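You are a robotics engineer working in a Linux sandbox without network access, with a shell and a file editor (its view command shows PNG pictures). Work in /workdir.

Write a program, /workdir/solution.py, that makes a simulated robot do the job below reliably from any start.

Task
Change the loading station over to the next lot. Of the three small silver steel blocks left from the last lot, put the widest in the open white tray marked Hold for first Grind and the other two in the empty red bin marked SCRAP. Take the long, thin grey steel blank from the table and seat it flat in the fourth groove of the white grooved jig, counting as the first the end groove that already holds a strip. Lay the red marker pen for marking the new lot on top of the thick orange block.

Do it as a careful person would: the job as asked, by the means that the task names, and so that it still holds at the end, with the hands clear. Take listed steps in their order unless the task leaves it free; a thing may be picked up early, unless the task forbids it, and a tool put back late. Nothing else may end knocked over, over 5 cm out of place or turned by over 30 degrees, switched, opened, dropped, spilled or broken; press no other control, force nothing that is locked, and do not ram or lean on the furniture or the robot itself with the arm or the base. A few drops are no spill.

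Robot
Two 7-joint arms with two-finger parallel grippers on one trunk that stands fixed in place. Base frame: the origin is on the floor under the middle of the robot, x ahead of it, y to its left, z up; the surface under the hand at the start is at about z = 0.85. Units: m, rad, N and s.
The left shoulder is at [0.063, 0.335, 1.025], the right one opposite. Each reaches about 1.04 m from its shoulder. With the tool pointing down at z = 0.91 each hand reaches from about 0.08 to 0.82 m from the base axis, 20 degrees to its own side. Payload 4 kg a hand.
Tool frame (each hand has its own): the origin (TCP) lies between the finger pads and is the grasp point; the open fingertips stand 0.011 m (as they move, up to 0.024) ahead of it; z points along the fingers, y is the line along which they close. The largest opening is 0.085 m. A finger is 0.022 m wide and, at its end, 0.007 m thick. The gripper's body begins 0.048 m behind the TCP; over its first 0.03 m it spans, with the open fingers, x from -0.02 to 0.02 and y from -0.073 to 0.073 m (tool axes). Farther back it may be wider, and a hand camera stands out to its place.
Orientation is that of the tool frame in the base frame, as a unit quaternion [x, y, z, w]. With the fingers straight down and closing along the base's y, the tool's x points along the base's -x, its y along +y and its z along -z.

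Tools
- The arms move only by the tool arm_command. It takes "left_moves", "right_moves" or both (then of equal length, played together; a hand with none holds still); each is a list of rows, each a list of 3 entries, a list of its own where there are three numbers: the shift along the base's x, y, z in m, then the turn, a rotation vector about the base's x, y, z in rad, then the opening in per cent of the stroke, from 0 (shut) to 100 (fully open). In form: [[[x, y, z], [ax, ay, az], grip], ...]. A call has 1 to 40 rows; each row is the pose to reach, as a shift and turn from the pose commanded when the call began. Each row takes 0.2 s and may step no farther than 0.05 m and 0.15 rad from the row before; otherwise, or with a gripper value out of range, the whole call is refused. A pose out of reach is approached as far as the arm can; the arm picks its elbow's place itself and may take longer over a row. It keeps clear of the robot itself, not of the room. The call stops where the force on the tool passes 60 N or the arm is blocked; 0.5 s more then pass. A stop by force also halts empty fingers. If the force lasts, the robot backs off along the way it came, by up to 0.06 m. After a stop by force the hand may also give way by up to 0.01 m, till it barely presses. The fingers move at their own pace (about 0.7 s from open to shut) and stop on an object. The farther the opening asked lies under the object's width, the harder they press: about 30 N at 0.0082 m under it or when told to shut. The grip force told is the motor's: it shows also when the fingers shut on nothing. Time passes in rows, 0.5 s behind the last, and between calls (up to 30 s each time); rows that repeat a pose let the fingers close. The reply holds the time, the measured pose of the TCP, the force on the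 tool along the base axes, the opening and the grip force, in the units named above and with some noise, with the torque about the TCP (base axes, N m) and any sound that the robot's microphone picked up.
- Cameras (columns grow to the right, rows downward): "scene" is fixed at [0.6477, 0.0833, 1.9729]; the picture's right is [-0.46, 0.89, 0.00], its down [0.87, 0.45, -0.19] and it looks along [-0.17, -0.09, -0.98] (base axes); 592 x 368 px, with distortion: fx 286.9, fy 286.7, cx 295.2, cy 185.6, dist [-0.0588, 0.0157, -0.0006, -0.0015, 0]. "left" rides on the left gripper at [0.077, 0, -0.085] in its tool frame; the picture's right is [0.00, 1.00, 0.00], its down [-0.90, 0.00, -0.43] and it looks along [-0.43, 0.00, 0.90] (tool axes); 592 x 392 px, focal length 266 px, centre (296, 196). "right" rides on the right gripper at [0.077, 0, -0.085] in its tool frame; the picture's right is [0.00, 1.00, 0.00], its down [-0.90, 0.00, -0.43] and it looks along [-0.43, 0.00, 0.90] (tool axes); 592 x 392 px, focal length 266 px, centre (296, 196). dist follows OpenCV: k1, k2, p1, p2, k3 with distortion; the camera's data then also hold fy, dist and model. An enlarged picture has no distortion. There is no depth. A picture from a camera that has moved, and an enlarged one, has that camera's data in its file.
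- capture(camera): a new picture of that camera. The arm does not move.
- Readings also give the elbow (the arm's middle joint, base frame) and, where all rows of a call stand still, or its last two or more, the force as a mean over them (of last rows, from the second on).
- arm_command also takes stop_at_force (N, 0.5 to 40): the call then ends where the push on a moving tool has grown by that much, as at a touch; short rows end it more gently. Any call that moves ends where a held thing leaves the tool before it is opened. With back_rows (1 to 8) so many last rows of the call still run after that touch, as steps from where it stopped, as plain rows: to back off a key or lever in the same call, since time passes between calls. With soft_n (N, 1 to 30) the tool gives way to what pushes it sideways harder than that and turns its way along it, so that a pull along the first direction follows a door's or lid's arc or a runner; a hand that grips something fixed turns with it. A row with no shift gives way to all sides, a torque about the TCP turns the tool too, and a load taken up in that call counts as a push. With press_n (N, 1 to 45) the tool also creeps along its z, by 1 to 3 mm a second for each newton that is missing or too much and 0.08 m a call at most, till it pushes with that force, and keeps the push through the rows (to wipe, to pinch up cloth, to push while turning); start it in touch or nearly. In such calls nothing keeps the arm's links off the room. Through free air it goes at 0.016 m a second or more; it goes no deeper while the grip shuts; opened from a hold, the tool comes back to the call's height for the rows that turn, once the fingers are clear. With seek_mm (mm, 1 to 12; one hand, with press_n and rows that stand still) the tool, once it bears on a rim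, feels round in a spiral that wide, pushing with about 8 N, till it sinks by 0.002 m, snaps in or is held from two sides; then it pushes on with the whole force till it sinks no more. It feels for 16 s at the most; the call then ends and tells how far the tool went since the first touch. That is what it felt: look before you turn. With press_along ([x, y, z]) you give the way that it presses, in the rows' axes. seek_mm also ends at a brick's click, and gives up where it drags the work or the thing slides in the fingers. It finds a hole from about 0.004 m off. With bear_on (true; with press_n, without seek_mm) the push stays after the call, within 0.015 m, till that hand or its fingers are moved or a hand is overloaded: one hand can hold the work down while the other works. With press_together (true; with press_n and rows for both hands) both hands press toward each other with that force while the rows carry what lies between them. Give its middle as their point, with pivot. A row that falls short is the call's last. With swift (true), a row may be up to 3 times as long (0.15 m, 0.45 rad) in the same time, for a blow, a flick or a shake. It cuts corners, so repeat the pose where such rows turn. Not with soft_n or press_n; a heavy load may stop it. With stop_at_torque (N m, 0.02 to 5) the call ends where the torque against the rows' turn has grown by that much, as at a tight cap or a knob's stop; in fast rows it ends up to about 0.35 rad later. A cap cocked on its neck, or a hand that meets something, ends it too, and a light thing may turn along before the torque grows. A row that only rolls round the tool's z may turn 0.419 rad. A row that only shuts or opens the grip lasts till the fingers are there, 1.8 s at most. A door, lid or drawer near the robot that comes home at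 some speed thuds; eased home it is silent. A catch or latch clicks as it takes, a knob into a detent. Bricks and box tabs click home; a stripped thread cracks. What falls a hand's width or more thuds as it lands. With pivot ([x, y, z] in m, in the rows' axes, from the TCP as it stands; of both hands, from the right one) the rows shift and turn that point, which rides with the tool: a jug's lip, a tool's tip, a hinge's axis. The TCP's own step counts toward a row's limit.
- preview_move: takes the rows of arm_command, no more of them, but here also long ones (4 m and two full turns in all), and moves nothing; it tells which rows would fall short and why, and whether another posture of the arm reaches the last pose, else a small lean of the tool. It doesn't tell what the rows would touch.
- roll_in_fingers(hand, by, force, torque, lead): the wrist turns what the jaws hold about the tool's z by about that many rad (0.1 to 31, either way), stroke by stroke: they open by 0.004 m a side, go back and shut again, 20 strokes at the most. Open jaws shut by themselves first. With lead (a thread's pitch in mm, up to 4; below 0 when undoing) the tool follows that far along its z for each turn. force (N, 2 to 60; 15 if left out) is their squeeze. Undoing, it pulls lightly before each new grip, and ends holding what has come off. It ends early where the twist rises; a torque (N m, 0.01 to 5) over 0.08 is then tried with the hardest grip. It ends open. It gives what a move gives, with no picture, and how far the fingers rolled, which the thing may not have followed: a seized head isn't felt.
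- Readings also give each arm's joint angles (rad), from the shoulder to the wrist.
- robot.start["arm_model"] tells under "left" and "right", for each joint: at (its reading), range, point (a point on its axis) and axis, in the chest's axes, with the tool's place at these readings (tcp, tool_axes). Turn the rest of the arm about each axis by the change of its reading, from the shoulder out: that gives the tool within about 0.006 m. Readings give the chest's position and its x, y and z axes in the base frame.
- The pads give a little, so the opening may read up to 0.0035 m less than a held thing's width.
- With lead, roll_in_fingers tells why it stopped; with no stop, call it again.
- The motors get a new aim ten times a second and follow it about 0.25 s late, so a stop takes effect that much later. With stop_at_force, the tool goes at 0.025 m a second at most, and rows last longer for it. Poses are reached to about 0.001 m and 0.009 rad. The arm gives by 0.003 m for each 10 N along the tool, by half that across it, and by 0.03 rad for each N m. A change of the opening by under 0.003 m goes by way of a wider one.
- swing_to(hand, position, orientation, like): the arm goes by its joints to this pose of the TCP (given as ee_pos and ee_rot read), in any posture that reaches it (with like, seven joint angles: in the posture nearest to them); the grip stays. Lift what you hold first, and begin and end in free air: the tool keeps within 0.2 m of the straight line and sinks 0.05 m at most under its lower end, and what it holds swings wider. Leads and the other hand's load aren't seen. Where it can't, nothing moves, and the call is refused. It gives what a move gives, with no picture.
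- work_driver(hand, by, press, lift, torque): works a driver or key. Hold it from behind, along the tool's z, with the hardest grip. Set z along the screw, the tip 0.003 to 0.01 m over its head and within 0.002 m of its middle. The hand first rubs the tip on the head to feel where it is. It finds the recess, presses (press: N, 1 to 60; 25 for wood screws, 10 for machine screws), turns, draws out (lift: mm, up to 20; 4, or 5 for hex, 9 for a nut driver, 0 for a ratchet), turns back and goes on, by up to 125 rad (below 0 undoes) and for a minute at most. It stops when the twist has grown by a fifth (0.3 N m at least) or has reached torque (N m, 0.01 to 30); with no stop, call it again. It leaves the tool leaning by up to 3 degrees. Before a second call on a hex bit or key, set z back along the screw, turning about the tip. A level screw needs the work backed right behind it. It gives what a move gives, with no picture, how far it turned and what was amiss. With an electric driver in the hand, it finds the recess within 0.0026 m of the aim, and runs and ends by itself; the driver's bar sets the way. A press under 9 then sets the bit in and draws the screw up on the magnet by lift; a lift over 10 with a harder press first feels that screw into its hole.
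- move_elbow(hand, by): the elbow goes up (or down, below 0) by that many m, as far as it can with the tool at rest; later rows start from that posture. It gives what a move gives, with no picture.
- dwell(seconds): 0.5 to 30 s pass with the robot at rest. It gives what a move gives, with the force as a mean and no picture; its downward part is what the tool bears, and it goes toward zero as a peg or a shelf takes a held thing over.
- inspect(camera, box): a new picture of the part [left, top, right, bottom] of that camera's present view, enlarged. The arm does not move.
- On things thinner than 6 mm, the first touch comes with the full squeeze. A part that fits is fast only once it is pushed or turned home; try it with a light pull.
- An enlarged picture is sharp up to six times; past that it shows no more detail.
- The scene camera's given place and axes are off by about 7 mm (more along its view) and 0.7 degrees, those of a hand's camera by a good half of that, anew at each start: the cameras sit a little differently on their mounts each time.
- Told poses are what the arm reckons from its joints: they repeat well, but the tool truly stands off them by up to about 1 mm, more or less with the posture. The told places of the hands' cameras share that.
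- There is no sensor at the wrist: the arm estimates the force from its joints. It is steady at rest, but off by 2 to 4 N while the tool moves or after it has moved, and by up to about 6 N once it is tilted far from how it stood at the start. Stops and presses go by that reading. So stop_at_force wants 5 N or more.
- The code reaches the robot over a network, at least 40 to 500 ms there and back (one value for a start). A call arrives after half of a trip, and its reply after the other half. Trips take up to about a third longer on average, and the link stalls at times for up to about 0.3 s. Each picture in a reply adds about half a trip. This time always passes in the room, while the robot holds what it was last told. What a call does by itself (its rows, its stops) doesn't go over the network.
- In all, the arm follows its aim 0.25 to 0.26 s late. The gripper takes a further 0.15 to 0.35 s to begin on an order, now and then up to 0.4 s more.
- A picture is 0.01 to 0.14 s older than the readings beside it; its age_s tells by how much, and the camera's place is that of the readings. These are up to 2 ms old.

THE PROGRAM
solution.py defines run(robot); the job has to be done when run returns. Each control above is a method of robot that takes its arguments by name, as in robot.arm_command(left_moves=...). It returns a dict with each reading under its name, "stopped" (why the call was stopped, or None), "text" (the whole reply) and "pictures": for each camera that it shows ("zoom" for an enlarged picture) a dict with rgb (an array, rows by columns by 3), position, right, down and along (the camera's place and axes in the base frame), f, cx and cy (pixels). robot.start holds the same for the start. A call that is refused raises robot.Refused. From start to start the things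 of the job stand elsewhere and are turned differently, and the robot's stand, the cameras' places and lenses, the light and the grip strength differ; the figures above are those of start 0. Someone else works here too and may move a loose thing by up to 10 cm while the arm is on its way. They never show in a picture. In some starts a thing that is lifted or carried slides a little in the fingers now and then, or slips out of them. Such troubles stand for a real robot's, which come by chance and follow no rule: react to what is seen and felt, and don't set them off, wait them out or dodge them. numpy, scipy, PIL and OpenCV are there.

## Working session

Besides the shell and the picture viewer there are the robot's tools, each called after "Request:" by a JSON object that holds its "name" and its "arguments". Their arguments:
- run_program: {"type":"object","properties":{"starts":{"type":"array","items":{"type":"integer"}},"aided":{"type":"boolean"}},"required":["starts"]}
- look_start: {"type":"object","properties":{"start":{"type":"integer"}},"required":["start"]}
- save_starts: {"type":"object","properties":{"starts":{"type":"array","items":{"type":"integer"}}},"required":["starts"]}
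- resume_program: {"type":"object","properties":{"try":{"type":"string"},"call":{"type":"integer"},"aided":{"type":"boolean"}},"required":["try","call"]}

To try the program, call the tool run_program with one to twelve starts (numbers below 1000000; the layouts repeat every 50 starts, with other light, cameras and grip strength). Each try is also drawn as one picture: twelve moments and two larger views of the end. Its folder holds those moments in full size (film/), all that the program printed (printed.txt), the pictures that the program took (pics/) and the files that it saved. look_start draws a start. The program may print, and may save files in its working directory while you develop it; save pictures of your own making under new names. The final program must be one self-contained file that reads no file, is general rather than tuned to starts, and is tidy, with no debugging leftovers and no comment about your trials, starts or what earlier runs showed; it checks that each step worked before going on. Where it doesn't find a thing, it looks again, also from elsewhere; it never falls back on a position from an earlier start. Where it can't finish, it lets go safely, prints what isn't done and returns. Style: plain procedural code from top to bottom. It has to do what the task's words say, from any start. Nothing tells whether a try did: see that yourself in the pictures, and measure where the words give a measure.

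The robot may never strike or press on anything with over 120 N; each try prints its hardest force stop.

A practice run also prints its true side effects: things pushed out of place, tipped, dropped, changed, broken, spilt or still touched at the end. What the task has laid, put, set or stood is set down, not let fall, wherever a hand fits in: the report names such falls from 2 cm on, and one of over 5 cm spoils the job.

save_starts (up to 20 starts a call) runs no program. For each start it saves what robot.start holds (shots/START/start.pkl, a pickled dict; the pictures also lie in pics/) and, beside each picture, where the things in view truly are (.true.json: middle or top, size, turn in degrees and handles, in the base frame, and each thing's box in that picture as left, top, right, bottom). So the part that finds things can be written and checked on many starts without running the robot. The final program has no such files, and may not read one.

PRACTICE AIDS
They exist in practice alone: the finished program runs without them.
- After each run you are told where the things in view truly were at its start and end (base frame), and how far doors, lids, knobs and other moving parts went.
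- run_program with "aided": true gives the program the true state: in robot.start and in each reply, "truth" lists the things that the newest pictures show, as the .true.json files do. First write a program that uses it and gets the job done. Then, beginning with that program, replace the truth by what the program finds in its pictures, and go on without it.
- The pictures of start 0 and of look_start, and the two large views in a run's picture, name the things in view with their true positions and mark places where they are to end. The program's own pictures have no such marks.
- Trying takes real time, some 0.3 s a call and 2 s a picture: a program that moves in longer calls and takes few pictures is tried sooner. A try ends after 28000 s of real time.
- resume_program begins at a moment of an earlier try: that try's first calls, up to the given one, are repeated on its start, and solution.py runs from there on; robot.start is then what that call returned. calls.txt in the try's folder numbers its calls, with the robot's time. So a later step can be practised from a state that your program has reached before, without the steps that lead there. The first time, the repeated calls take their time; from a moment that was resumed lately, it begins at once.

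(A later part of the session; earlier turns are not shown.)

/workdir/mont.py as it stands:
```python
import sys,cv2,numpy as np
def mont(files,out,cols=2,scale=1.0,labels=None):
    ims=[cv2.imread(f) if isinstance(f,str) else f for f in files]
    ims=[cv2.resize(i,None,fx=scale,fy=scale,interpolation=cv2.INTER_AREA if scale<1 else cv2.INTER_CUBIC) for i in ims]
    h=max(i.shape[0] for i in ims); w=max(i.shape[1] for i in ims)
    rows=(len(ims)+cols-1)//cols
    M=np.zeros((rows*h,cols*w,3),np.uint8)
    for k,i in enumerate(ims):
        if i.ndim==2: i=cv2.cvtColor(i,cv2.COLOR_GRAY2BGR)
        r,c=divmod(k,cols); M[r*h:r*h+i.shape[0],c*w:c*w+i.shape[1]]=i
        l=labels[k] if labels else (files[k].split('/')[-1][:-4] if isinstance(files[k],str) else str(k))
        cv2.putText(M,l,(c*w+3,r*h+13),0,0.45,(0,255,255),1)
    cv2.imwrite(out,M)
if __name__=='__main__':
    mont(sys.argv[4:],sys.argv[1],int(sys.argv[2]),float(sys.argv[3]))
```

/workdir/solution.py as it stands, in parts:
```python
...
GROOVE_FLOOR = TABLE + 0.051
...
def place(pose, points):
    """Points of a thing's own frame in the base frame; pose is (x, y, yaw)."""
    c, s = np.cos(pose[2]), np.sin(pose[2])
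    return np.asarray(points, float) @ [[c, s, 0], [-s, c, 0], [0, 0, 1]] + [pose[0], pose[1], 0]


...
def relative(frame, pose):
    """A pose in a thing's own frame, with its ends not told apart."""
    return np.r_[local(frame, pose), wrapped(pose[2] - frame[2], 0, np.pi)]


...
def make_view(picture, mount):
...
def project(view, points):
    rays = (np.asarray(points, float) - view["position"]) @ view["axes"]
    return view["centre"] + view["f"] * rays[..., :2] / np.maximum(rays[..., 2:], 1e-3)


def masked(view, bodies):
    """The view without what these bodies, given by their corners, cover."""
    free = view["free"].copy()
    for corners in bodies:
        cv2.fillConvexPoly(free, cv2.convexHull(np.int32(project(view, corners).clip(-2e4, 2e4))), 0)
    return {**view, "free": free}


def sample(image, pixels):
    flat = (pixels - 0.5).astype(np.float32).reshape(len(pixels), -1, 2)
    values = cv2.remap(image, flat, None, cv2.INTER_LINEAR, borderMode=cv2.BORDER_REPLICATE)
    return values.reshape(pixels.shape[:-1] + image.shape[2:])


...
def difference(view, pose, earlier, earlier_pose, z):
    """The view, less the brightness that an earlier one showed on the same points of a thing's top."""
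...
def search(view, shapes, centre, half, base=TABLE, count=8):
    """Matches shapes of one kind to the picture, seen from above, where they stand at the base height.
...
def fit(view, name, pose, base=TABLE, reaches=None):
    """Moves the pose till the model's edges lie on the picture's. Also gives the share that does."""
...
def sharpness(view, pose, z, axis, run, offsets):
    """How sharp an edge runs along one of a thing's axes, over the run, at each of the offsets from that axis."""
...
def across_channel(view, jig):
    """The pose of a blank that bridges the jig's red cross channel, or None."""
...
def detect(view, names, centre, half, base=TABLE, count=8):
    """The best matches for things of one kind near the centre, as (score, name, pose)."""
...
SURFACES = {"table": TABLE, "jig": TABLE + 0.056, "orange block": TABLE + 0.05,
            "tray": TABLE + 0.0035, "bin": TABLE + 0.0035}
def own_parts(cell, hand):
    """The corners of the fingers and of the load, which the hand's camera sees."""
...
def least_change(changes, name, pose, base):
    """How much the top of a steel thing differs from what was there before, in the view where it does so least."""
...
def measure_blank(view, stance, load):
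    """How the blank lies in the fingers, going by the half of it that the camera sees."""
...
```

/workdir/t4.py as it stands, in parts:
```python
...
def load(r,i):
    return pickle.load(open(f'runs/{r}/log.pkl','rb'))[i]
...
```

```bash
cd /workdir; cat > t24.py <<'EOF'
import glob,pickle,numpy as np,os
from solution import *
C=[]
for f in sorted(glob.glob('runs/0[2-9]*/log.pkl')):
    if f<'runs/028': continue
    L=pickle.load(open(f,'rb'))
    for i,l in enumerate(L):
        if l['name']=='bring:jig' and l['hand'] and l['hand'].get('load') and 'blank' in l['shown'] and 'lean' in l['hand']['load']:
            C.append((f[5:-8],i,l,L[i+1] if i+1<len(L) and L[i+1]['name']=='seat_blank:jig' else None))
pickle.dump(C,open('held.pkl','wb')); print(len(C))
EOF
python t24.py; cat > t25.py <<'EOF'
import pickle,numpy as np
from solution import *
np.set_printoptions(linewidth=250,suppress=True,precision=1)
C=pickle.load(open('held.pkl','rb'))
def variants(l,pose=None):
    h=l['hand']; view=make_view(l['pic'],h['mount']); stance,load=h['stance'],h['load']
    x0,y0,turn=measure_blank(view,stance,load); y=y0-x0*turn
    frame=stance[[0,1,3]]; z=stance[2]-load['hang']+0.002; near_end=max(load['pose'][0]-.086,-.1)
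    step = np.linalg.norm(stance[:3] - view["position"]) / view["f"] / 4
    offsets = np.arange(-0.107, -0.025, step); p=np.r_[place(frame, [0, y, 0])[:2], frame[2] + turn]
    prior=np.exp(-((offsets - near_end) / 0.02) ** 2)
    a,b,c=(sharpness(view,p,z,1,r,offsets) for r in ((-.0052,-.003),(.003,.0052),(-.003,.003)))
    true=relative(frame,l['true']['blank'])[0]
    out=[x0-true]; pk=[]
    for e in (np.minimum(a,b),np.sqrt(abs(a*b)),np.minimum(np.minimum(a,b),c)):
        e=e*prior; k=e.argmax(); out.append(offsets[k]+.086-true); pk+=[e[k],e[abs(offsets-offsets[k])>.003].max()]
    return np.array(out)*1000,np.array(pk)*1000,true*1000,load['pose'][0]*1000
E=[]
for r,i,l,l2 in C:
    o,pk,t,pl=variants(l); E.append(o); print(r,i,'true %.1f plan %.1f'%(t,pl),o,pk)
E=np.array(E); print(E.mean(0),E.std(0),abs(E).max(0))
EOF
python t25.py
```

```text
53
028_start3 28 true 1.2 plan 3.0 [-0.1 -0.1 -0.1 -0.1] [62.6  5.5 75.2  6.1 62.6  2.6]
028_start4 27 true 3.6 plan 3.0 [1.4 1.3 1.3 1.3] [69.5  2.1 75.9  2.3 69.5  2.1]
028_start7 27 true 2.7 plan 3.0 [-0.8 -0.8 -0.8 -0.8] [44.6  5.3 45.7  5.3 44.6  5.3]
028_start8 28 true 2.1 plan 3.0 [2.1 2.1 2.3 2.1] [50.6  3.  63.6  3.1 50.6  3. ]
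028_start9 28 true 3.4 plan 3.0 [ 0.2 -0.7  0.2 -0.7] [22.7  3.  34.1  2.8 22.7  2.6]
029_start11 27 true 2.4 plan 3.0 [0.9 0.9 0.9 0.9] [64.   5.4 65.1  6.3 64.   5.2]
029_start12 30 true 3.1 plan 3.0 [0.2 0.2 0.2 0.2] [ 90.9   2.4 102.8   2.9  90.9   2.4]
029_start12 36 true 2.4 plan 5.6 [0.3 0.1 0.3 0.1] [94.9 32.8 97.9 33.1 94.9 32.8]
029_start12 38 true 2.0 plan 5.6 [0.4 0.4 0.4 0.4] [96.1 31.4 96.6 32.6 96.1 31.4]
029_start13 27 true 3.5 plan 3.0 [1.2 1.2 1.2 1.2] [40.5  3.8 43.3  3.8 40.5  2.6]
029_start14 29 true 4.2 plan 3.0 [-1.3 -1.4 -1.3 -1.4] [57.6  1.9 65.2  2.1 57.6  1.3]
029_start15 27 true 2.7 plan 3.0 [2.6 2.6 2.6 2.6] [33.4  3.6 34.2  3.9 33.4  3.6]
030_start10 18 true -17.6 plan -17.0 [2.2 2.2 2.2 2.2] [77.   1.2 84.   1.6 77.   1. ]
031_start16 27 true 4.6 plan 3.0 [-0.9 -0.9 -0.9 -0.9] [56.3  8.9 72.   9.5 56.3  8.2]
031_start17 33 true 2.6 plan 3.0 [1.1 0.1 0.1 0.1] [19.3  3.5 20.6  3.9 18.7  3.5]
031_start18 30 true 1.1 plan 3.0 [1.9 1.9 2.  1.9] [25.6  3.  42.5  3.6 25.6  2.8]
031_start20 29 true 2.6 plan 3.0 [0.2 0.3 0.3 0.2] [26.9  0.9 30.3  1.9 24.1  0.9]
031_start5 30 true 2.7 plan 3.0 [0.8 0.6 0.8 0.6] [25.3  3.4 29.5  2.9 25.3  2.7]
032_start19 14 true 2.7 plan 3.0 [1.2 1.2 1.2 1.2] [38.9  2.3 42.   2.5 38.9  2.3]
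032_start21 15 true 4.2 plan 3.0 [1.1 1.1 1.1 1.1] [91.2  4.4 98.8  4.6 91.2  3.5]
032_start22 15 true 3.8 plan 3.0 [0.1 0.3 0.3 0.3] [12.4  3.6 16.1  3.7 12.4  3.6]
032_start23 15 true -16.2 plan -17.0 [0.8 0.8 0.8 0.8] [113.1   1.8 125.7   2.  113.1   1.8]
039_start25 212 true 21.4 plan 23.0 [1.9 1.9 1.9 1.9] [46.7 17.2 68.4 18.1 46.7 17.2]
039_start26 97 true 2.4 plan 3.0 [0.6 0.6 0.6 0.6] [200.2   4.9 204.8   5.1 200.2   4.9]
039_start27 53 true 2.4 plan 3.0 [2. 2. 2. 2.] [60.5  2.8 62.5  3.  60.5  2.8]
041_start19 32 true 2.4 plan 3.0 [1.3 1.3 1.3 1.3] [101.2   3.1 109.8   3.1 101.2   3.1]
041_start2 30 true 4.0 plan 3.0 [1.1 0.3 1.1 0.3] [18.4  4.2 21.3  4.6 18.4  2.6]
041_start28 34 true 2.7 plan 3.0 [1.1 1.1 1.1 1.1] [53.2  2.  57.9  2.2 53.2  1.2]
041_start29 30 true 3.2 plan 3.0 [  0.4 -23.8 -23.8 -23.8] [52.8 42.7 55.2 53.3 51.3 42.7]
041_start30 120 true 3.4 plan 3.0 [-1.5 -1.5 -1.5 -1.5] [43.7  3.2 45.7  3.5 43.7  3.2]
041_start31 42 true 2.0 plan 3.0 [1.2 1.1 1.2 1.1] [88.6 26.8 92.  27.1 88.6 26.7]
041_start32 39 true 4.0 plan 3.0 [0.3 0.4 0.3 0.4] [41.5  5.6 41.6  6.  41.5  5.6]
041_start33 32 true 2.5 plan 3.0 [0.7 0.7 0.7 0.7] [57.2  4.8 70.7  5.7 57.2  2.7]
041_start5 30 true 2.4 plan 3.0 [1.6 1.6 1.6 1.6] [42.9 12.2 50.7 12.4 42.9 11.8]
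042_start30 34 true 3.5 plan 3.0 [-1.1 -1.1 -1.1 -1.1] [34.2  1.8 44.9  2.1 34.2  1.3]
042_start34 33 true 1.8 plan 3.0 [0.5 0.3 0.5 0.3] [56.3  3.8 61.7  4.5 56.3  2.8]
042_start35 34 true 3.3 plan 3.0 [0.8 0.1 0.8 0.1] [128.9   5.3 132.2   6.2 128.9   3.9]
042_start36 38 true -17.6 plan -17.0 [2.  1.9 2.  1.9] [53.2  1.5 61.5  2.1 53.2  1.5]
042_start37 31 true 2.9 plan 3.0 [-0.3 -0.4 -0.3 -0.4] [85.3  2.5 95.9  2.7 85.3  2.5]
042_start38 114 true 24.7 plan 23.0 [ 0.6 -0.7  0.6 -0.7] [32.4 11.9 35.5 12.5 32.4 11.9]
042_start39 33 true 4.9 plan 3.0 [0.2 0.2 0.2 0.2] [71.5  2.3 88.9  2.4 71.5  2.3]
043_start35 132 true 2.0 plan 3.0 [-0.1 -0.1 -0.1 -0.1] [27.8  7.5 28.1  7.6 27.8  5.3]
043_start38 40 true 1.7 plan 3.0 [1.1 0.3 0.3 0.3] [60.2  3.  60.3  3.7 57.4  3. ]
043_start85 198 true 2.2 plan 3.0 [1.8 1.8 1.8 1.8] [31.8  2.5 37.4  2.7 31.8  2.5]
043_start88 38 true 3.3 plan 3.0 [1.8 1.8 1.8 1.8] [41.7  7.2 56.   8.  41.7  7.2]
044_start35 30 true 2.5 plan 3.0 [-0.4 -0.5 -0.4 -0.5] [24.3  7.2 31.3  7.6 24.3  4.2]
044_start38 38 true 3.3 plan 3.0 [0.9 0.2 0.2 0.2] [47.4  3.7 61.2  3.8 47.4  3.6]
044_start53 36 true 3.5 plan 3.0 [-0.3 -1.  -1.  -1. ] [29.1  5.2 43.8  5.6 29.1  2.7]
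044_start85 31 true 2.6 plan 3.0 [1.8 1.8 1.8 1.8] [46.4  2.6 52.5  3.1 46.4  2.4]
045_start101 32 true 3.3 plan 3.0 [2.1 2.1 2.1 2.1] [69.4  4.8 81.8  5.4 69.4  4.8]
045_start107 32 true 2.8 plan 3.0 [1.3 1.3 1.3 1.3] [45.5  3.2 46.1  3.5 45.5  3.2]
045_start113 35 true 4.1 plan 3.0 [-0.3 -0.3 -0.3 -0.3] [66.8 19.8 73.9 30.5 66.8 19.8]
045_start119 31 true 2.5 plan 3.0 [  9.4 -23.  -23.  -23. ] [10.5  4.4 11.   7.8 10.4  3. ]
[ 0.9 -0.3 -0.2 -0.3] [1.5 4.7 4.7 4.7] [ 9.4 23.8 23.8 23.8]
```

```bash
cd /workdir; cat > t26.py <<'EOF'
import pickle,numpy as np
from solution import *
np.set_printoptions(linewidth=250,suppress=True,precision=3)
L=pickle.load(open('runs/045_start119/log.pkl','rb'))
def vw(l):
    cell={l['cam']:l['hand']}
    v=masked(make_view(l['pic'],l['hand']['mount']),own_parts(cell,l['cam']))
    return v,fit(v,'jig',l['things']['jig'])[0]
bare=[vw(l) for l in L if l['name'].startswith('survey')]
now=[vw(l) for l in L[35:38]]
print(len(bare),L[37]['true']['blank'])
jig=L[35]['things']['jig']
changes=[difference(*n,*b,SURFACES['jig']) for n,b in zip(now,bare)]
for c in changes:
    for base in (SURFACES['jig'],GROOVE_FLOOR):
        print('search',[(round(s,2),p.round(3).tolist()) for s,n,p in search(c,['blank'],jig,(.11,.18),base)][:2])
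        for s,n,p in detect(c,['blank'],jig,(.11,.18),base)[:2]: print('   ',round(s,2),p,[round(least_change([k],n,p,base),3) for k in changes])
for v,j in now: print('across',across_channel(v,j))
from mont import mont
mont([cv2.cvtColor(np.uint8(np.clip(128+300*c['grey'],0,255)*c['free']),cv2.COLOR_GRAY2BGR) for c in changes],'pics/a.png',3,1.1,['','',''])
l=L[31]; h=l['hand']; v=make_view(l['pic'],h['mount']); st=h['stance']; z=st[2]-h['load']['hang']+.002
off=np.arange(-.095,-.07,.001)
for y in (-.009,-.004,0,.004,.009):
    print(y,sample(l['pic']['rgb'].astype(np.float32),project(v,place(st[[0,1,3]],np.c_[off,0*off+y+.0006,0*off+z]))[None])[0].T.astype(int))
EOF
python t26.py
```

```text
3 [ 0.494 -0.236  0.     0.901  0.908  2.   ]
search [(0.97, [0.489, -0.235, 0.0]), (0.71, [0.509, -0.236, 0.026])]
    0.68 [ 0.489 -0.235  0.   ] [np.float32(0.014), np.float32(0.094), np.float32(0.032)]
    0.16 [ 0.444 -0.234  3.139] [np.float32(0.005), np.float32(0.085), np.float32(0.023)]
search [(0.91, [0.495, -0.235, 3.115]), (0.73, [0.412, -0.23, 3.037])]
    0.64 [ 0.495 -0.236  3.142] [np.float32(0.014), np.float32(0.072), np.float32(0.038)]
    0.33 [ 0.411 -0.231  3.019] [np.float32(0.029), np.float32(0.106), np.float32(0.006)]
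search [(0.94, [0.494, -0.235, 0.0]), (0.63, [0.512, -0.236, 0.026])]
    0.57 [ 0.493 -0.235  0.003] [np.float32(0.01), np.float32(0.082), np.float32(0.041)]
    0.15 [ 0.513 -0.235  0.003] [np.float32(0.008), np.float32(0.073), np.float32(0.03)]
search [(0.9, [0.492, -0.235, 0.0]), (0.62, [0.515, -0.235, 0.026])]
    0.54 [ 0.492 -0.235  0.003] [np.float32(0.01), np.float32(0.079), np.float32(0.038)]
    0.15 [ 0.517 -0.235  0.003] [np.float32(0.01), np.float32(0.063), np.float32(0.03)]
search [(0.94, [0.491, -0.235, 0.0]), (0.73, [0.46, -0.234, 0.026])]
    0.73 [ 0.492 -0.234 -0.003] [np.float32(0.01), np.float32(0.076), np.float32(0.033)]
    0.27 [ 0.46  -0.234 -0.003] [np.float32(0.011), np.float32(0.08), np.float32(0.027)]
search [(0.95, [0.492, -0.235, 0.0]), (0.74, [0.461, -0.235, 0.026])]
    0.72 [ 0.493 -0.235 -0.003] [np.float32(0.011), np.float32(0.073), np.float32(0.029)]
    0.26 [ 0.39  -0.23   3.043] [np.float32(0.008), np.float32(0.129), np.float32(0.004)]
across [ 0.498 -0.235 -0.014]
across [ 0.483 -0.235  0.027]
across [ 0.496 -0.235 -0.002]
-0.009 [[100 104 108 110 112 114 114 115 115 115 115 115 115 116 114 113 110 105 101  96  95  93  93  92  91]
 [ 97 101 104 106 108 110 110 111 111 110 111 110 111 112 110 109 106 102  97  92  91  89  89  89  87]
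 [ 99 103 107 109 110 112 112 113 113 113 113 113 113 114 113 110 109 103  99  94  93  91  90  91  89]]
-0.004 [[154 154 155 155 155 156 155 156 157 157 156 154 153 153 143 145 144 144 141 140 138 137 133 132 131]
 [147 147 149 148 148 149 148 149 150 150 150 148 147 148 139 145 146 144 143 141 140 138 135 133 132]
 [149 150 151 151 151 152 151 151 152 153 152 150 150 150 140 143 142 141 139 137 136 134 131 130 128]]
0 [[155 155 156 156 156 156 157 157 158 157 156 155 152 152 151 147 146 143 142 140 138 110 107 105 104]
 [148 148 149 149 149 149 150 150 151 151 150 149 147 147 148 148 147 145 143 142 139 109 105 104 103]
 [150 150 151 152 152 151 152 152 153 153 152 151 150 149 148 145 143 141 140 138 135 104  99  97  98]]
0.004 [[157 158 159 160 160 159 159 159 161 158 160 158 156 155 153 148 146 146 144 141 140 138 136 135 133]
 [150 151 152 154 153 152 153 153 155 152 153 152 150 149 150 149 147 147 145 143 141 140 137 137 134]
 [152 154 154 155 156 154 155 155 156 154 155 154 153 152 151 145 144 143 142 139 137 136 134 133 131]]
0.009 [[151 152 152 153 151 152 154 154 157 155 155 156 155 153 150 149 148 148 147 145 145 145 143 127 128]
 [145 146 146 146 145 147 149 149 150 150 150 150 150 147 145 143 143 143 141 140 141 141 139 124 124]
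 [148 148 149 148 148 149 150 151 153 153 153 152 151 150 148 146 145 145 145 143 144 143 142 125 126]]
```

View /workdir/pics/a.png

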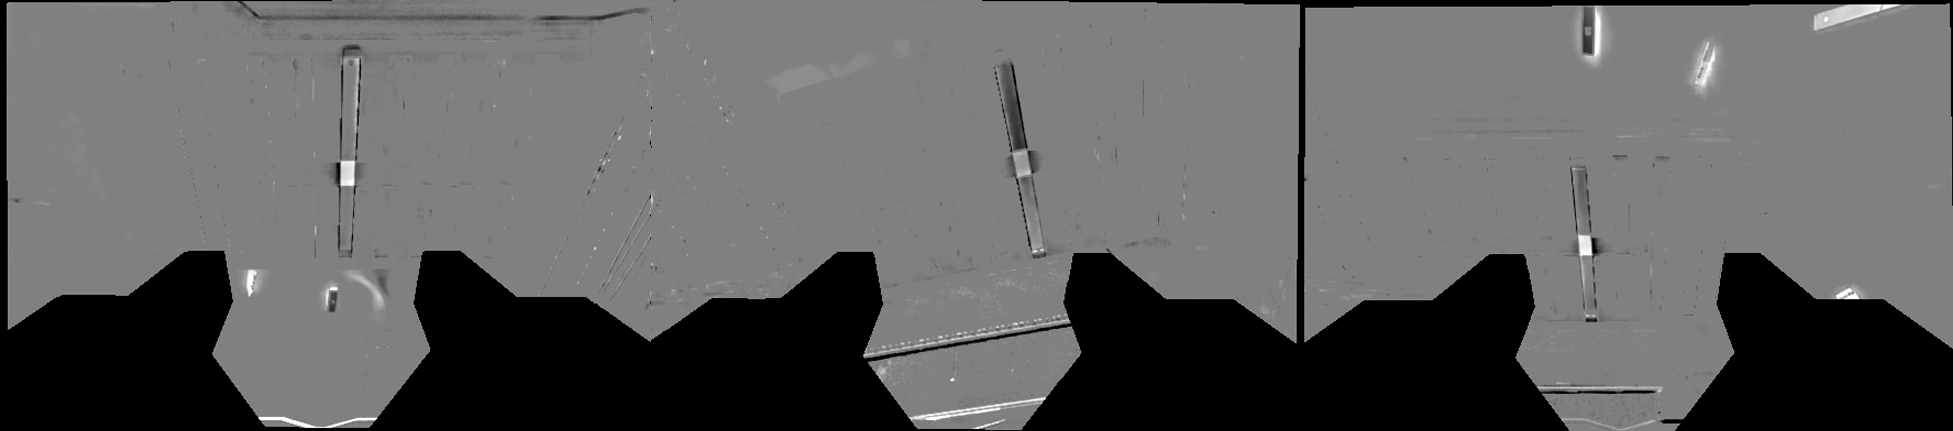

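```bash
cd /workdir; cat > t27.py <<'EOF'
import pickle,numpy as np
from solution import *
np.set_printoptions(linewidth=250,suppress=True,precision=1)
C=pickle.load(open('held.pkl','rb'))
off=np.arange(-0.107,-0.025,0.00012)
def ev(l,y,turn,load):
    h=l['hand']; view=make_view(l['pic'],h['mount']); st=h['stance']
    frame=st[[0,1,3]]; z=st[2]-load['hang']+0.002
    p=np.r_[place(frame, [0, y, 0])[:2], frame[2] + turn]
    lg=np.log(view['rgb']+20); hue={**view,'grey':np.float32(lg@[-.5,1,-.5])}
    return np.array([[sharpness(v,p,z,1,r,off) for r in ((-.0052,-.0028),(.0028,.0052),(-.005,.005))] for v in (view,hue)])
D=[]
for r,i,l,l2 in C:
    if l2 is None: continue
    h=l['hand']; load=h['load']; x0,y0,turn=measure_blank(make_view(l['pic'],h['mount']),h['stance'],load); y=y0-x0*turn
    true=relative(h['stance'][[0,1,3]],l['true']['blank'])[0]
    D.append((r,true,load['pose'][0],ev(l,y,turn,load),ev(l2,y,turn,load)))
pickle.dump((off,D),open('ends.pkl','wb')); print(len(D))
EOF
python t27.py; cat > t28.py <<'EOF'
import pickle,numpy as np
np.set_printoptions(linewidth=250,suppress=True,precision=2)
off,D=pickle.load(open('ends.pkl','rb'))
def one(e,k,strips):
    m=np.hypot(e[0],k*e[1])
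    return np.sqrt(m[0]*m[1]) if strips else m[2]
for views in ('1','2','geo','geo+','sum'):
  for strips in (0,1):
    for k in (0,2,4):
        R=[];E=[]
        for r,true,plan,a,b in D:
            a,b=one(a,k,strips),one(b,k,strips)
            e={'1':a,'2':b,'geo':np.sqrt(a*b),'geo+':np.sqrt((a+.003)*(b+.003))-.003,'sum':a+b}[views]*np.exp(-((off-max(plan-.086,-.1))/.02)**2)
            near=abs(off+.086-true-.0008)<.003; far=abs(off+.086-true-.0008)>.004
            R.append(e[near].max()/e[far].max()); E.append((off[e.argmax()]+.086-true)*1000)
        R=np.array(R);E=np.array(E); ok=abs(E)<4
        print(views,strips,k,np.sort(R)[:6],[D[i][0] for i in np.argsort(R)[:2]],'mean %.2f sd %.2f'%(E[ok].mean(),E[ok].std()))
EOF
python t28.py; cat d_jig.py | head -40; grep -l jigcases *.py
```

```text
52
1 0 0 [0.41 1.05 1.78 1.85 2.21 2.25] ['045_start119', '041_start29'] mean 0.76 sd 0.97
1 0 2 [0.78 1.05 1.84 1.89 2.25 2.27] ['045_start119', '041_start29'] mean 0.74 sd 0.97
1 0 4 [1.06 1.39 2.   2.05 2.31 2.32] ['041_start29', '045_start119'] mean 0.78 sd 0.99
1 1 0 [0.66 0.98 2.45 2.99 3.1  3.58] ['045_start119', '041_start29'] mean 0.71 sd 0.99
1 1 2 [0.99 1.3  2.39 3.   3.12 3.56] ['041_start29', '045_start119'] mean 0.75 sd 1.02
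1 1 4 [1.01 1.89 2.27 3.02 3.09 3.5 ] ['041_start29', '045_start119'] mean 0.74 sd 1.01
2 0 0 [0.26 0.32 0.47 0.57 0.67 0.69] ['031_start20', '031_start17'] mean 0.48 sd 1.36
2 0 2 [0.27 0.32 0.47 0.58 0.67 0.67] ['031_start20', '031_start17'] mean 0.47 sd 1.39
2 0 4 [0.29 0.32 0.48 0.6  0.61 0.63] ['031_start20', '031_start17'] mean 0.45 sd 1.48
2 1 0 [0.24 0.29 0.31 0.32 0.46 0.6 ] ['031_start20', '031_start5'] mean 0.45 sd 1.44
2 1 2 [0.25 0.31 0.34 0.35 0.46 0.59] ['031_start20', '031_start17'] mean 0.48 sd 1.46
2 1 4 [0.26 0.32 0.38 0.47 0.5  0.55] ['031_start20', '031_start17'] mean 0.41 sd 1.50
geo 0 0 [1.73 1.83 2.54 2.92 3.08 3.17] ['045_start119', '031_start20'] mean 0.84 sd 0.97
geo 0 2 [1.86 2.57 2.61 2.64 2.87 3.15] ['031_start20', '031_start17'] mean 0.84 sd 0.98
geo 0 4 [1.97 2.   2.27 2.27 2.69 2.86] ['031_start20', '041_start29'] mean 0.84 sd 0.97
geo 1 0 [2.   2.3  2.32 2.55 2.67 3.11] ['043_start35', '041_start2'] mean 0.84 sd 0.99
geo 1 2 [1.67 1.95 1.99 2.05 2.09 2.32] ['031_start17', '041_start29'] mean 0.84 sd 0.99
geo 1 4 [1.22 1.59 1.93 1.93 1.94 2.04] ['031_start17', '041_start29'] mean 0.84 sd 0.98
geo+ 0 0 [1.48 1.55 2.05 2.11 2.4  2.41] ['031_start17', '031_start20'] mean 0.84 sd 0.97
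geo+ 0 2 [1.45 1.49 2.1  2.27 2.27 2.39] ['031_start17', '031_start20'] mean 0.84 sd 0.98
geo+ 0 4 [1.4  1.46 1.99 2.04 2.07 2.23] ['031_start17', '031_start20'] mean 0.84 sd 0.97
geo+ 1 0 [1.45 1.52 1.71 1.75 1.84 1.97] ['031_start20', '031_start17'] mean 0.84 sd 0.99
geo+ 1 2 [1.23 1.42 1.6  1.62 1.74 1.85] ['031_start17', '031_start20'] mean 0.84 sd 0.99
geo+ 1 4 [1.04 1.39 1.47 1.61 1.62 1.75] ['031_start17', '031_start20'] mean 0.84 sd 0.98
sum 0 0 [0.43 0.5  0.78 0.78 0.82 0.84] ['031_start17', '031_start20'] mean 0.74 sd 0.99
sum 0 2 [0.43 0.51 0.78 0.8  0.82 0.82] ['031_start17', '031_start20'] mean 0.74 sd 1.00
sum 0 4 [0.44 0.54 0.76 0.77 0.8  0.83] ['031_start17', '031_start20'] mean 0.74 sd 1.02
sum 1 0 [0.42 0.51 0.65 0.67 0.72 0.76] ['031_start17', '031_start20'] mean 0.74 sd 1.04
sum 1 2 [0.42 0.52 0.69 0.69 0.72 0.76] ['031_start17', '031_start20'] mean 0.75 sd 1.04
sum 1 4 [0.43 0.54 0.69 0.69 0.71 0.77] ['031_start17', '031_start20'] mean 0.75 sd 1.03

# practice only: lets things fall on the jig in random poses; the truth takes over where the finder is wrong
def true_surface(cell,t):
    for s in ('jig','orange block','tray','bin'):
        if lies_within(cell,s,t) and (t[3]>0.87 or s in('tray','bin')): return s
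    return 'table'
def _run(robot):
    cell = {"robot": robot, "things": {}, "put": [], "view yaw": 0.0}
    for hand in SIDE: cell[hand] = {"opening": STROKE, "load": None, "mount": np.zeros(6), "short of": []}
    note_reply(cell, robot.start); survey(cell)
    rng=np.random.default_rng(int(robot.start['pictures']['left']['rgb'].sum()))
    for name,count in PLAN:
        names=[name,'leaning blank'] if name=='blank' else [name]
        pose,surface=TRUE[name][:3].copy(),'table'; n=name; fails=0
        for k in range(count+1):
            while fails<3 and not holder(cell):
                try:
                    ok=take(cell,hands_for(pose,cell['things']['jig']),n,pose,surface); say('   TAKE',name,surface,ok)
                except (RuntimeError,robot.Refused) as e: back_off(cell)
                if not holder(cell):
                    fails+=1; list(jig_views(cell,'right')); t=TRUE[name]; pose,surface,n=t[:3].copy(),true_surface(cell,t),name
            hand=holder(cell)
            if not hand: break
            fails=0
            try:
                if k==count:
                    if name in BLOCKS: put_in(cell,hand,'tray'); cell['put'].append(cell['last seen'])
                    else: put_aside(cell,hand)
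                    break
                load=cell[hand]['load']; jig=cell['things']['jig']
                while True:
                    mode=rng.integers(3) if name=='blank' else 0
                    rel=[np.r_[rng.uniform(-0.085,0.06),rng.uniform(-0.1,0.11),rng.uniform(-3.14,3.14)],
                         np.r_[rng.uniform(-0.05,0.02),rng.uniform(-0.04,0.08),rng.normal()*0.12+np.pi*rng.integers(2)],
                         np.r_[rng.normal()*0.006,rng.normal()*0.003+PITCH*rng.integers(-1,3),rng.normal()*0.02+np.pi*rng.integers(2)]][mode]
                    st=best_stance(cell,hand,[(carrying_stance(load,np.r_[place(jig,[*rel[:2],0])[:2],jig[2]+rel[2]],SURFACES['jig']+0.03),0)],hand_points(0.04,load),0.01)
                    if st is not None: break
                travel(cell,hand,st); let_go(cell,hand); move(cell,hand,ahead_of(st,0,0,0.03))
            except (RuntimeError,robot.Refused) as e:
                back_off(cell)
t10.py
t15.py
```

```bash
cd /workdir; cat t15.py; echo ------; cat t10.py; echo -----; cat t16.py t17.py | head -80; ls -la jigcases.pkl j39.pkl
```

```text
from t3 import *
from multiprocessing import Pool
np.set_printoptions(linewidth=250,suppress=True,precision=3)
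C=pickle.load(open('jigcases.pkl','rb'))
for r,i,name,t,jig,ch in C:
    if t[4]<0.9: continue
    L,W,H=SHAPES[name]['size']
    top=[(x*L,y*W,t[4]) for x in np.linspace(-0.45,0.45,20) for y in (-0.3,0,0.3)]
    o=[]
    for c in ch:
        px=project(c,place(t,top)); se=in_view(c,px,1); v=abs(sample(c['grey'],px))
        o.append((round(float(np.median(v[se])),3),round(float(np.quantile(v[se],.75)),3)) if se.mean()>.5 else None)
    print(r,i,name,relative(jig,t).round(3),t[3:],o)
------
from t4 import *
import re,time
np.set_printoptions(linewidth=250,suppress=True,precision=3)
def cases(runs):
    for d in runs:
        L=pickle.load(open(d+'/log.pkl','rb'))
        cal=[i for i,l in enumerate(L) if l['name'].startswith('calibrate_hand') and l['cam']=='right'][-2:]
        mount=L[-1]['hand']['mount'] if L[-1]['cam']=='right' else [l for l in L if l['cam']=='right'][-1]['hand']['mount']
        bare=[mounted(view_of(L[i]),mount) for i in cal]; bj=L[cal[-1]+1]['things']['jig']
        for i,l in enumerate(L[:-1]):
            if l['name'].startswith('steel_on_jig') and L[i+1]['name']==l['name'] and L[i-1]['name']!=l['name']:
                name=re.findall(r"'([^']*)'",l['name'])[0]; jig=l['things']['jig']
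                ch=[difference(view_of(L[i+k]),fit(view_of(L[i+k]),'jig',jig)[0],bare[k],fit(bare[k],'jig',bj)[0],SURFACES['jig']) for k in (0,1)]
                yield d[-3:],i,name,L[i+1]['true'][name],jig,ch
if __name__=='__main__':
    C=list(cases(sorted(glob.glob('runs/038*')))); pickle.dump(C,open('jigcases.pkl','wb'))
    ims=[];labs=[]
    for r,i,name,t,jig,ch in C:
        if (r,i) in (('121',53),('121',47),('122',13),('122',28),('122',34),('123',46)):
            for c in ch:
                im=np.uint8((128+c['grey']*400).clip(0,255))[...,None].repeat(3,2); im[c['free']==0]//=3
                ims.append(im); labs.append(f'{r} {i} {name}')
    mont(ims,'pics/a.png',4,0.75,labs)
-----
from t3 import *
import solution as S
np.set_printoptions(linewidth=250,suppress=True,precision=3)
L=pickle.load(open('runs/039_start26/log.pkl','rb'))
for i,pose in ((109,[0.467,0.041,0.01]),(113,[0.472,0.052,5.897])):
    l=L[i]; cell={'things':dict(l['things']),'station':l['station'],'right':L[109]['hand'],'left':L[113]['hand']}
    for h in SIDE: print(h,plan_grasp(cell,h,'marker',np.array(pose),'table'),plan_drag(cell,h,'marker',np.array(pose),'table'))
from t3 import *
import solution as S
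np.set_printoptions(linewidth=250,suppress=True,precision=3)
L=pickle.load(open('runs/041_start30/log.pkl','rb'))
l=[l for l in L if l['name'].startswith('bring:bin')][0]
cell={'things':dict(l['things']),'station':l['station'],'right':l['hand'],'put':[]}
hand='right'; load=cell[hand]['load']; pose=cell['things']['bin']; print(pose,relative(cell['station'],pose),load)
away=outward(hand,pose)
pts=hand_points(0.018,{**load,'hang':0})
for x in np.arange(-0.1,0.11,0.02):
    row=[]
    for y in (0,-0.008,0.008,-0.016,0.016):
        p=place(pose,[x,y,0])[:2]
        st=[within_reach(hand,np.r_[p,0.855,yaw,t*away]) for yaw in pose[2]+np.arange(4)*np.pi/2 for t in (0,0.12,-0.12,0.24,0.36)]
        st=[s for s in st if s is not None]
        row.append(clearance(st,pts,boxes(cell)).max()*1000); row.append(clearance(st,pts,solids('bin',pose)).max()*1000)
    print(round(x,2),place(pose,[x,0,0]),np.round(row,1))
-rw-r--r-- 1 agent agent   1161903 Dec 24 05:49 j39.pkl
-rw-r--r-- 1 agent agent 363005191 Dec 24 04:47 jigcases.pkl
```

```bash
cd /workdir; python - <<'EOF'
import glob,pickle,numpy as np
from solution import *
np.set_printoptions(linewidth=250,suppress=True,precision=1)
E=[]
for f in sorted(glob.glob('runs/0[2-9]*/log.pkl')):
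    if f<'runs/031': continue
    L=pickle.load(open(f,'rb'))
    for i,l in enumerate(L[:-1]):
        if l['name']=='seat_blank:jig' and L[i+1]['name'].startswith('blank_is_seated'):
            t=L[i+1]['true']; d=relative(np.r_[t['jig'][:2],0],t['blank'][:3]); s=np.sign(np.cos(l['hand']['stance'][3]))
            E.append([d[0]*1000,d[0]*s*1000,d[1]*1000,s]); 
E=np.array(E); print(E.T); ok=abs(E[:,0])<4
for s in (1,-1): k=ok&(E[:,3]==s); print(s,k.sum(),E[k].mean(0).round(2).tolist(),E[k].std(0).round(2).tolist())
EOF
```

```text
[[ 0.  1.  1. -1.  0.  2.  1.  1.  1.  0.  2.  2.  3.  0.  0.  0.  1.  0.  0.  1.  0.  1.  1.  1.  1.  1.  1.  1.  0.  1.  1.  1.  0.  1.  1.  1.  1.  1.  1.  8.]
 [-0. -1. -1.  1.  0. -2. -1. -1. -1. -0. -2. -2. -3. -0. -0. -0.  1.  0. -0. -1. -0.  1. -1. -1. -1. -1. -1. -1. -0. -1. -1. -1. -0. -1. -1. -1. -1. -1. -1. -8.]
 [ 0.  0. -1.  1. -1.  0.  0.  0.  0.  0. -1.  0.  0.  0. -1. -1.  1.  0. -1.  0. -1.  0.  1. -1. -1.  0.  0.  0. -1.  1.  0.  0.  0.  0.  0. -1.  0.  0.  0.  0.]
 [-1. -1. -1. -1.  1. -1. -1. -1. -1. -1. -1. -1. -1. -1. -1. -1.  1.  1. -1. -1. -1.  1. -1. -1. -1. -1. -1. -1. -1. -1. -1. -1. -1. -1. -1. -1. -1. -1. -1. -1.]]
1 4 [0.5, 0.5, 0.0, 1.0] [0.5, 0.5, 0.71, 0.0]
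-1 35 [0.83, -0.83, -0.2, -1.0] [0.74, 0.74, 0.58, 0.0]
```

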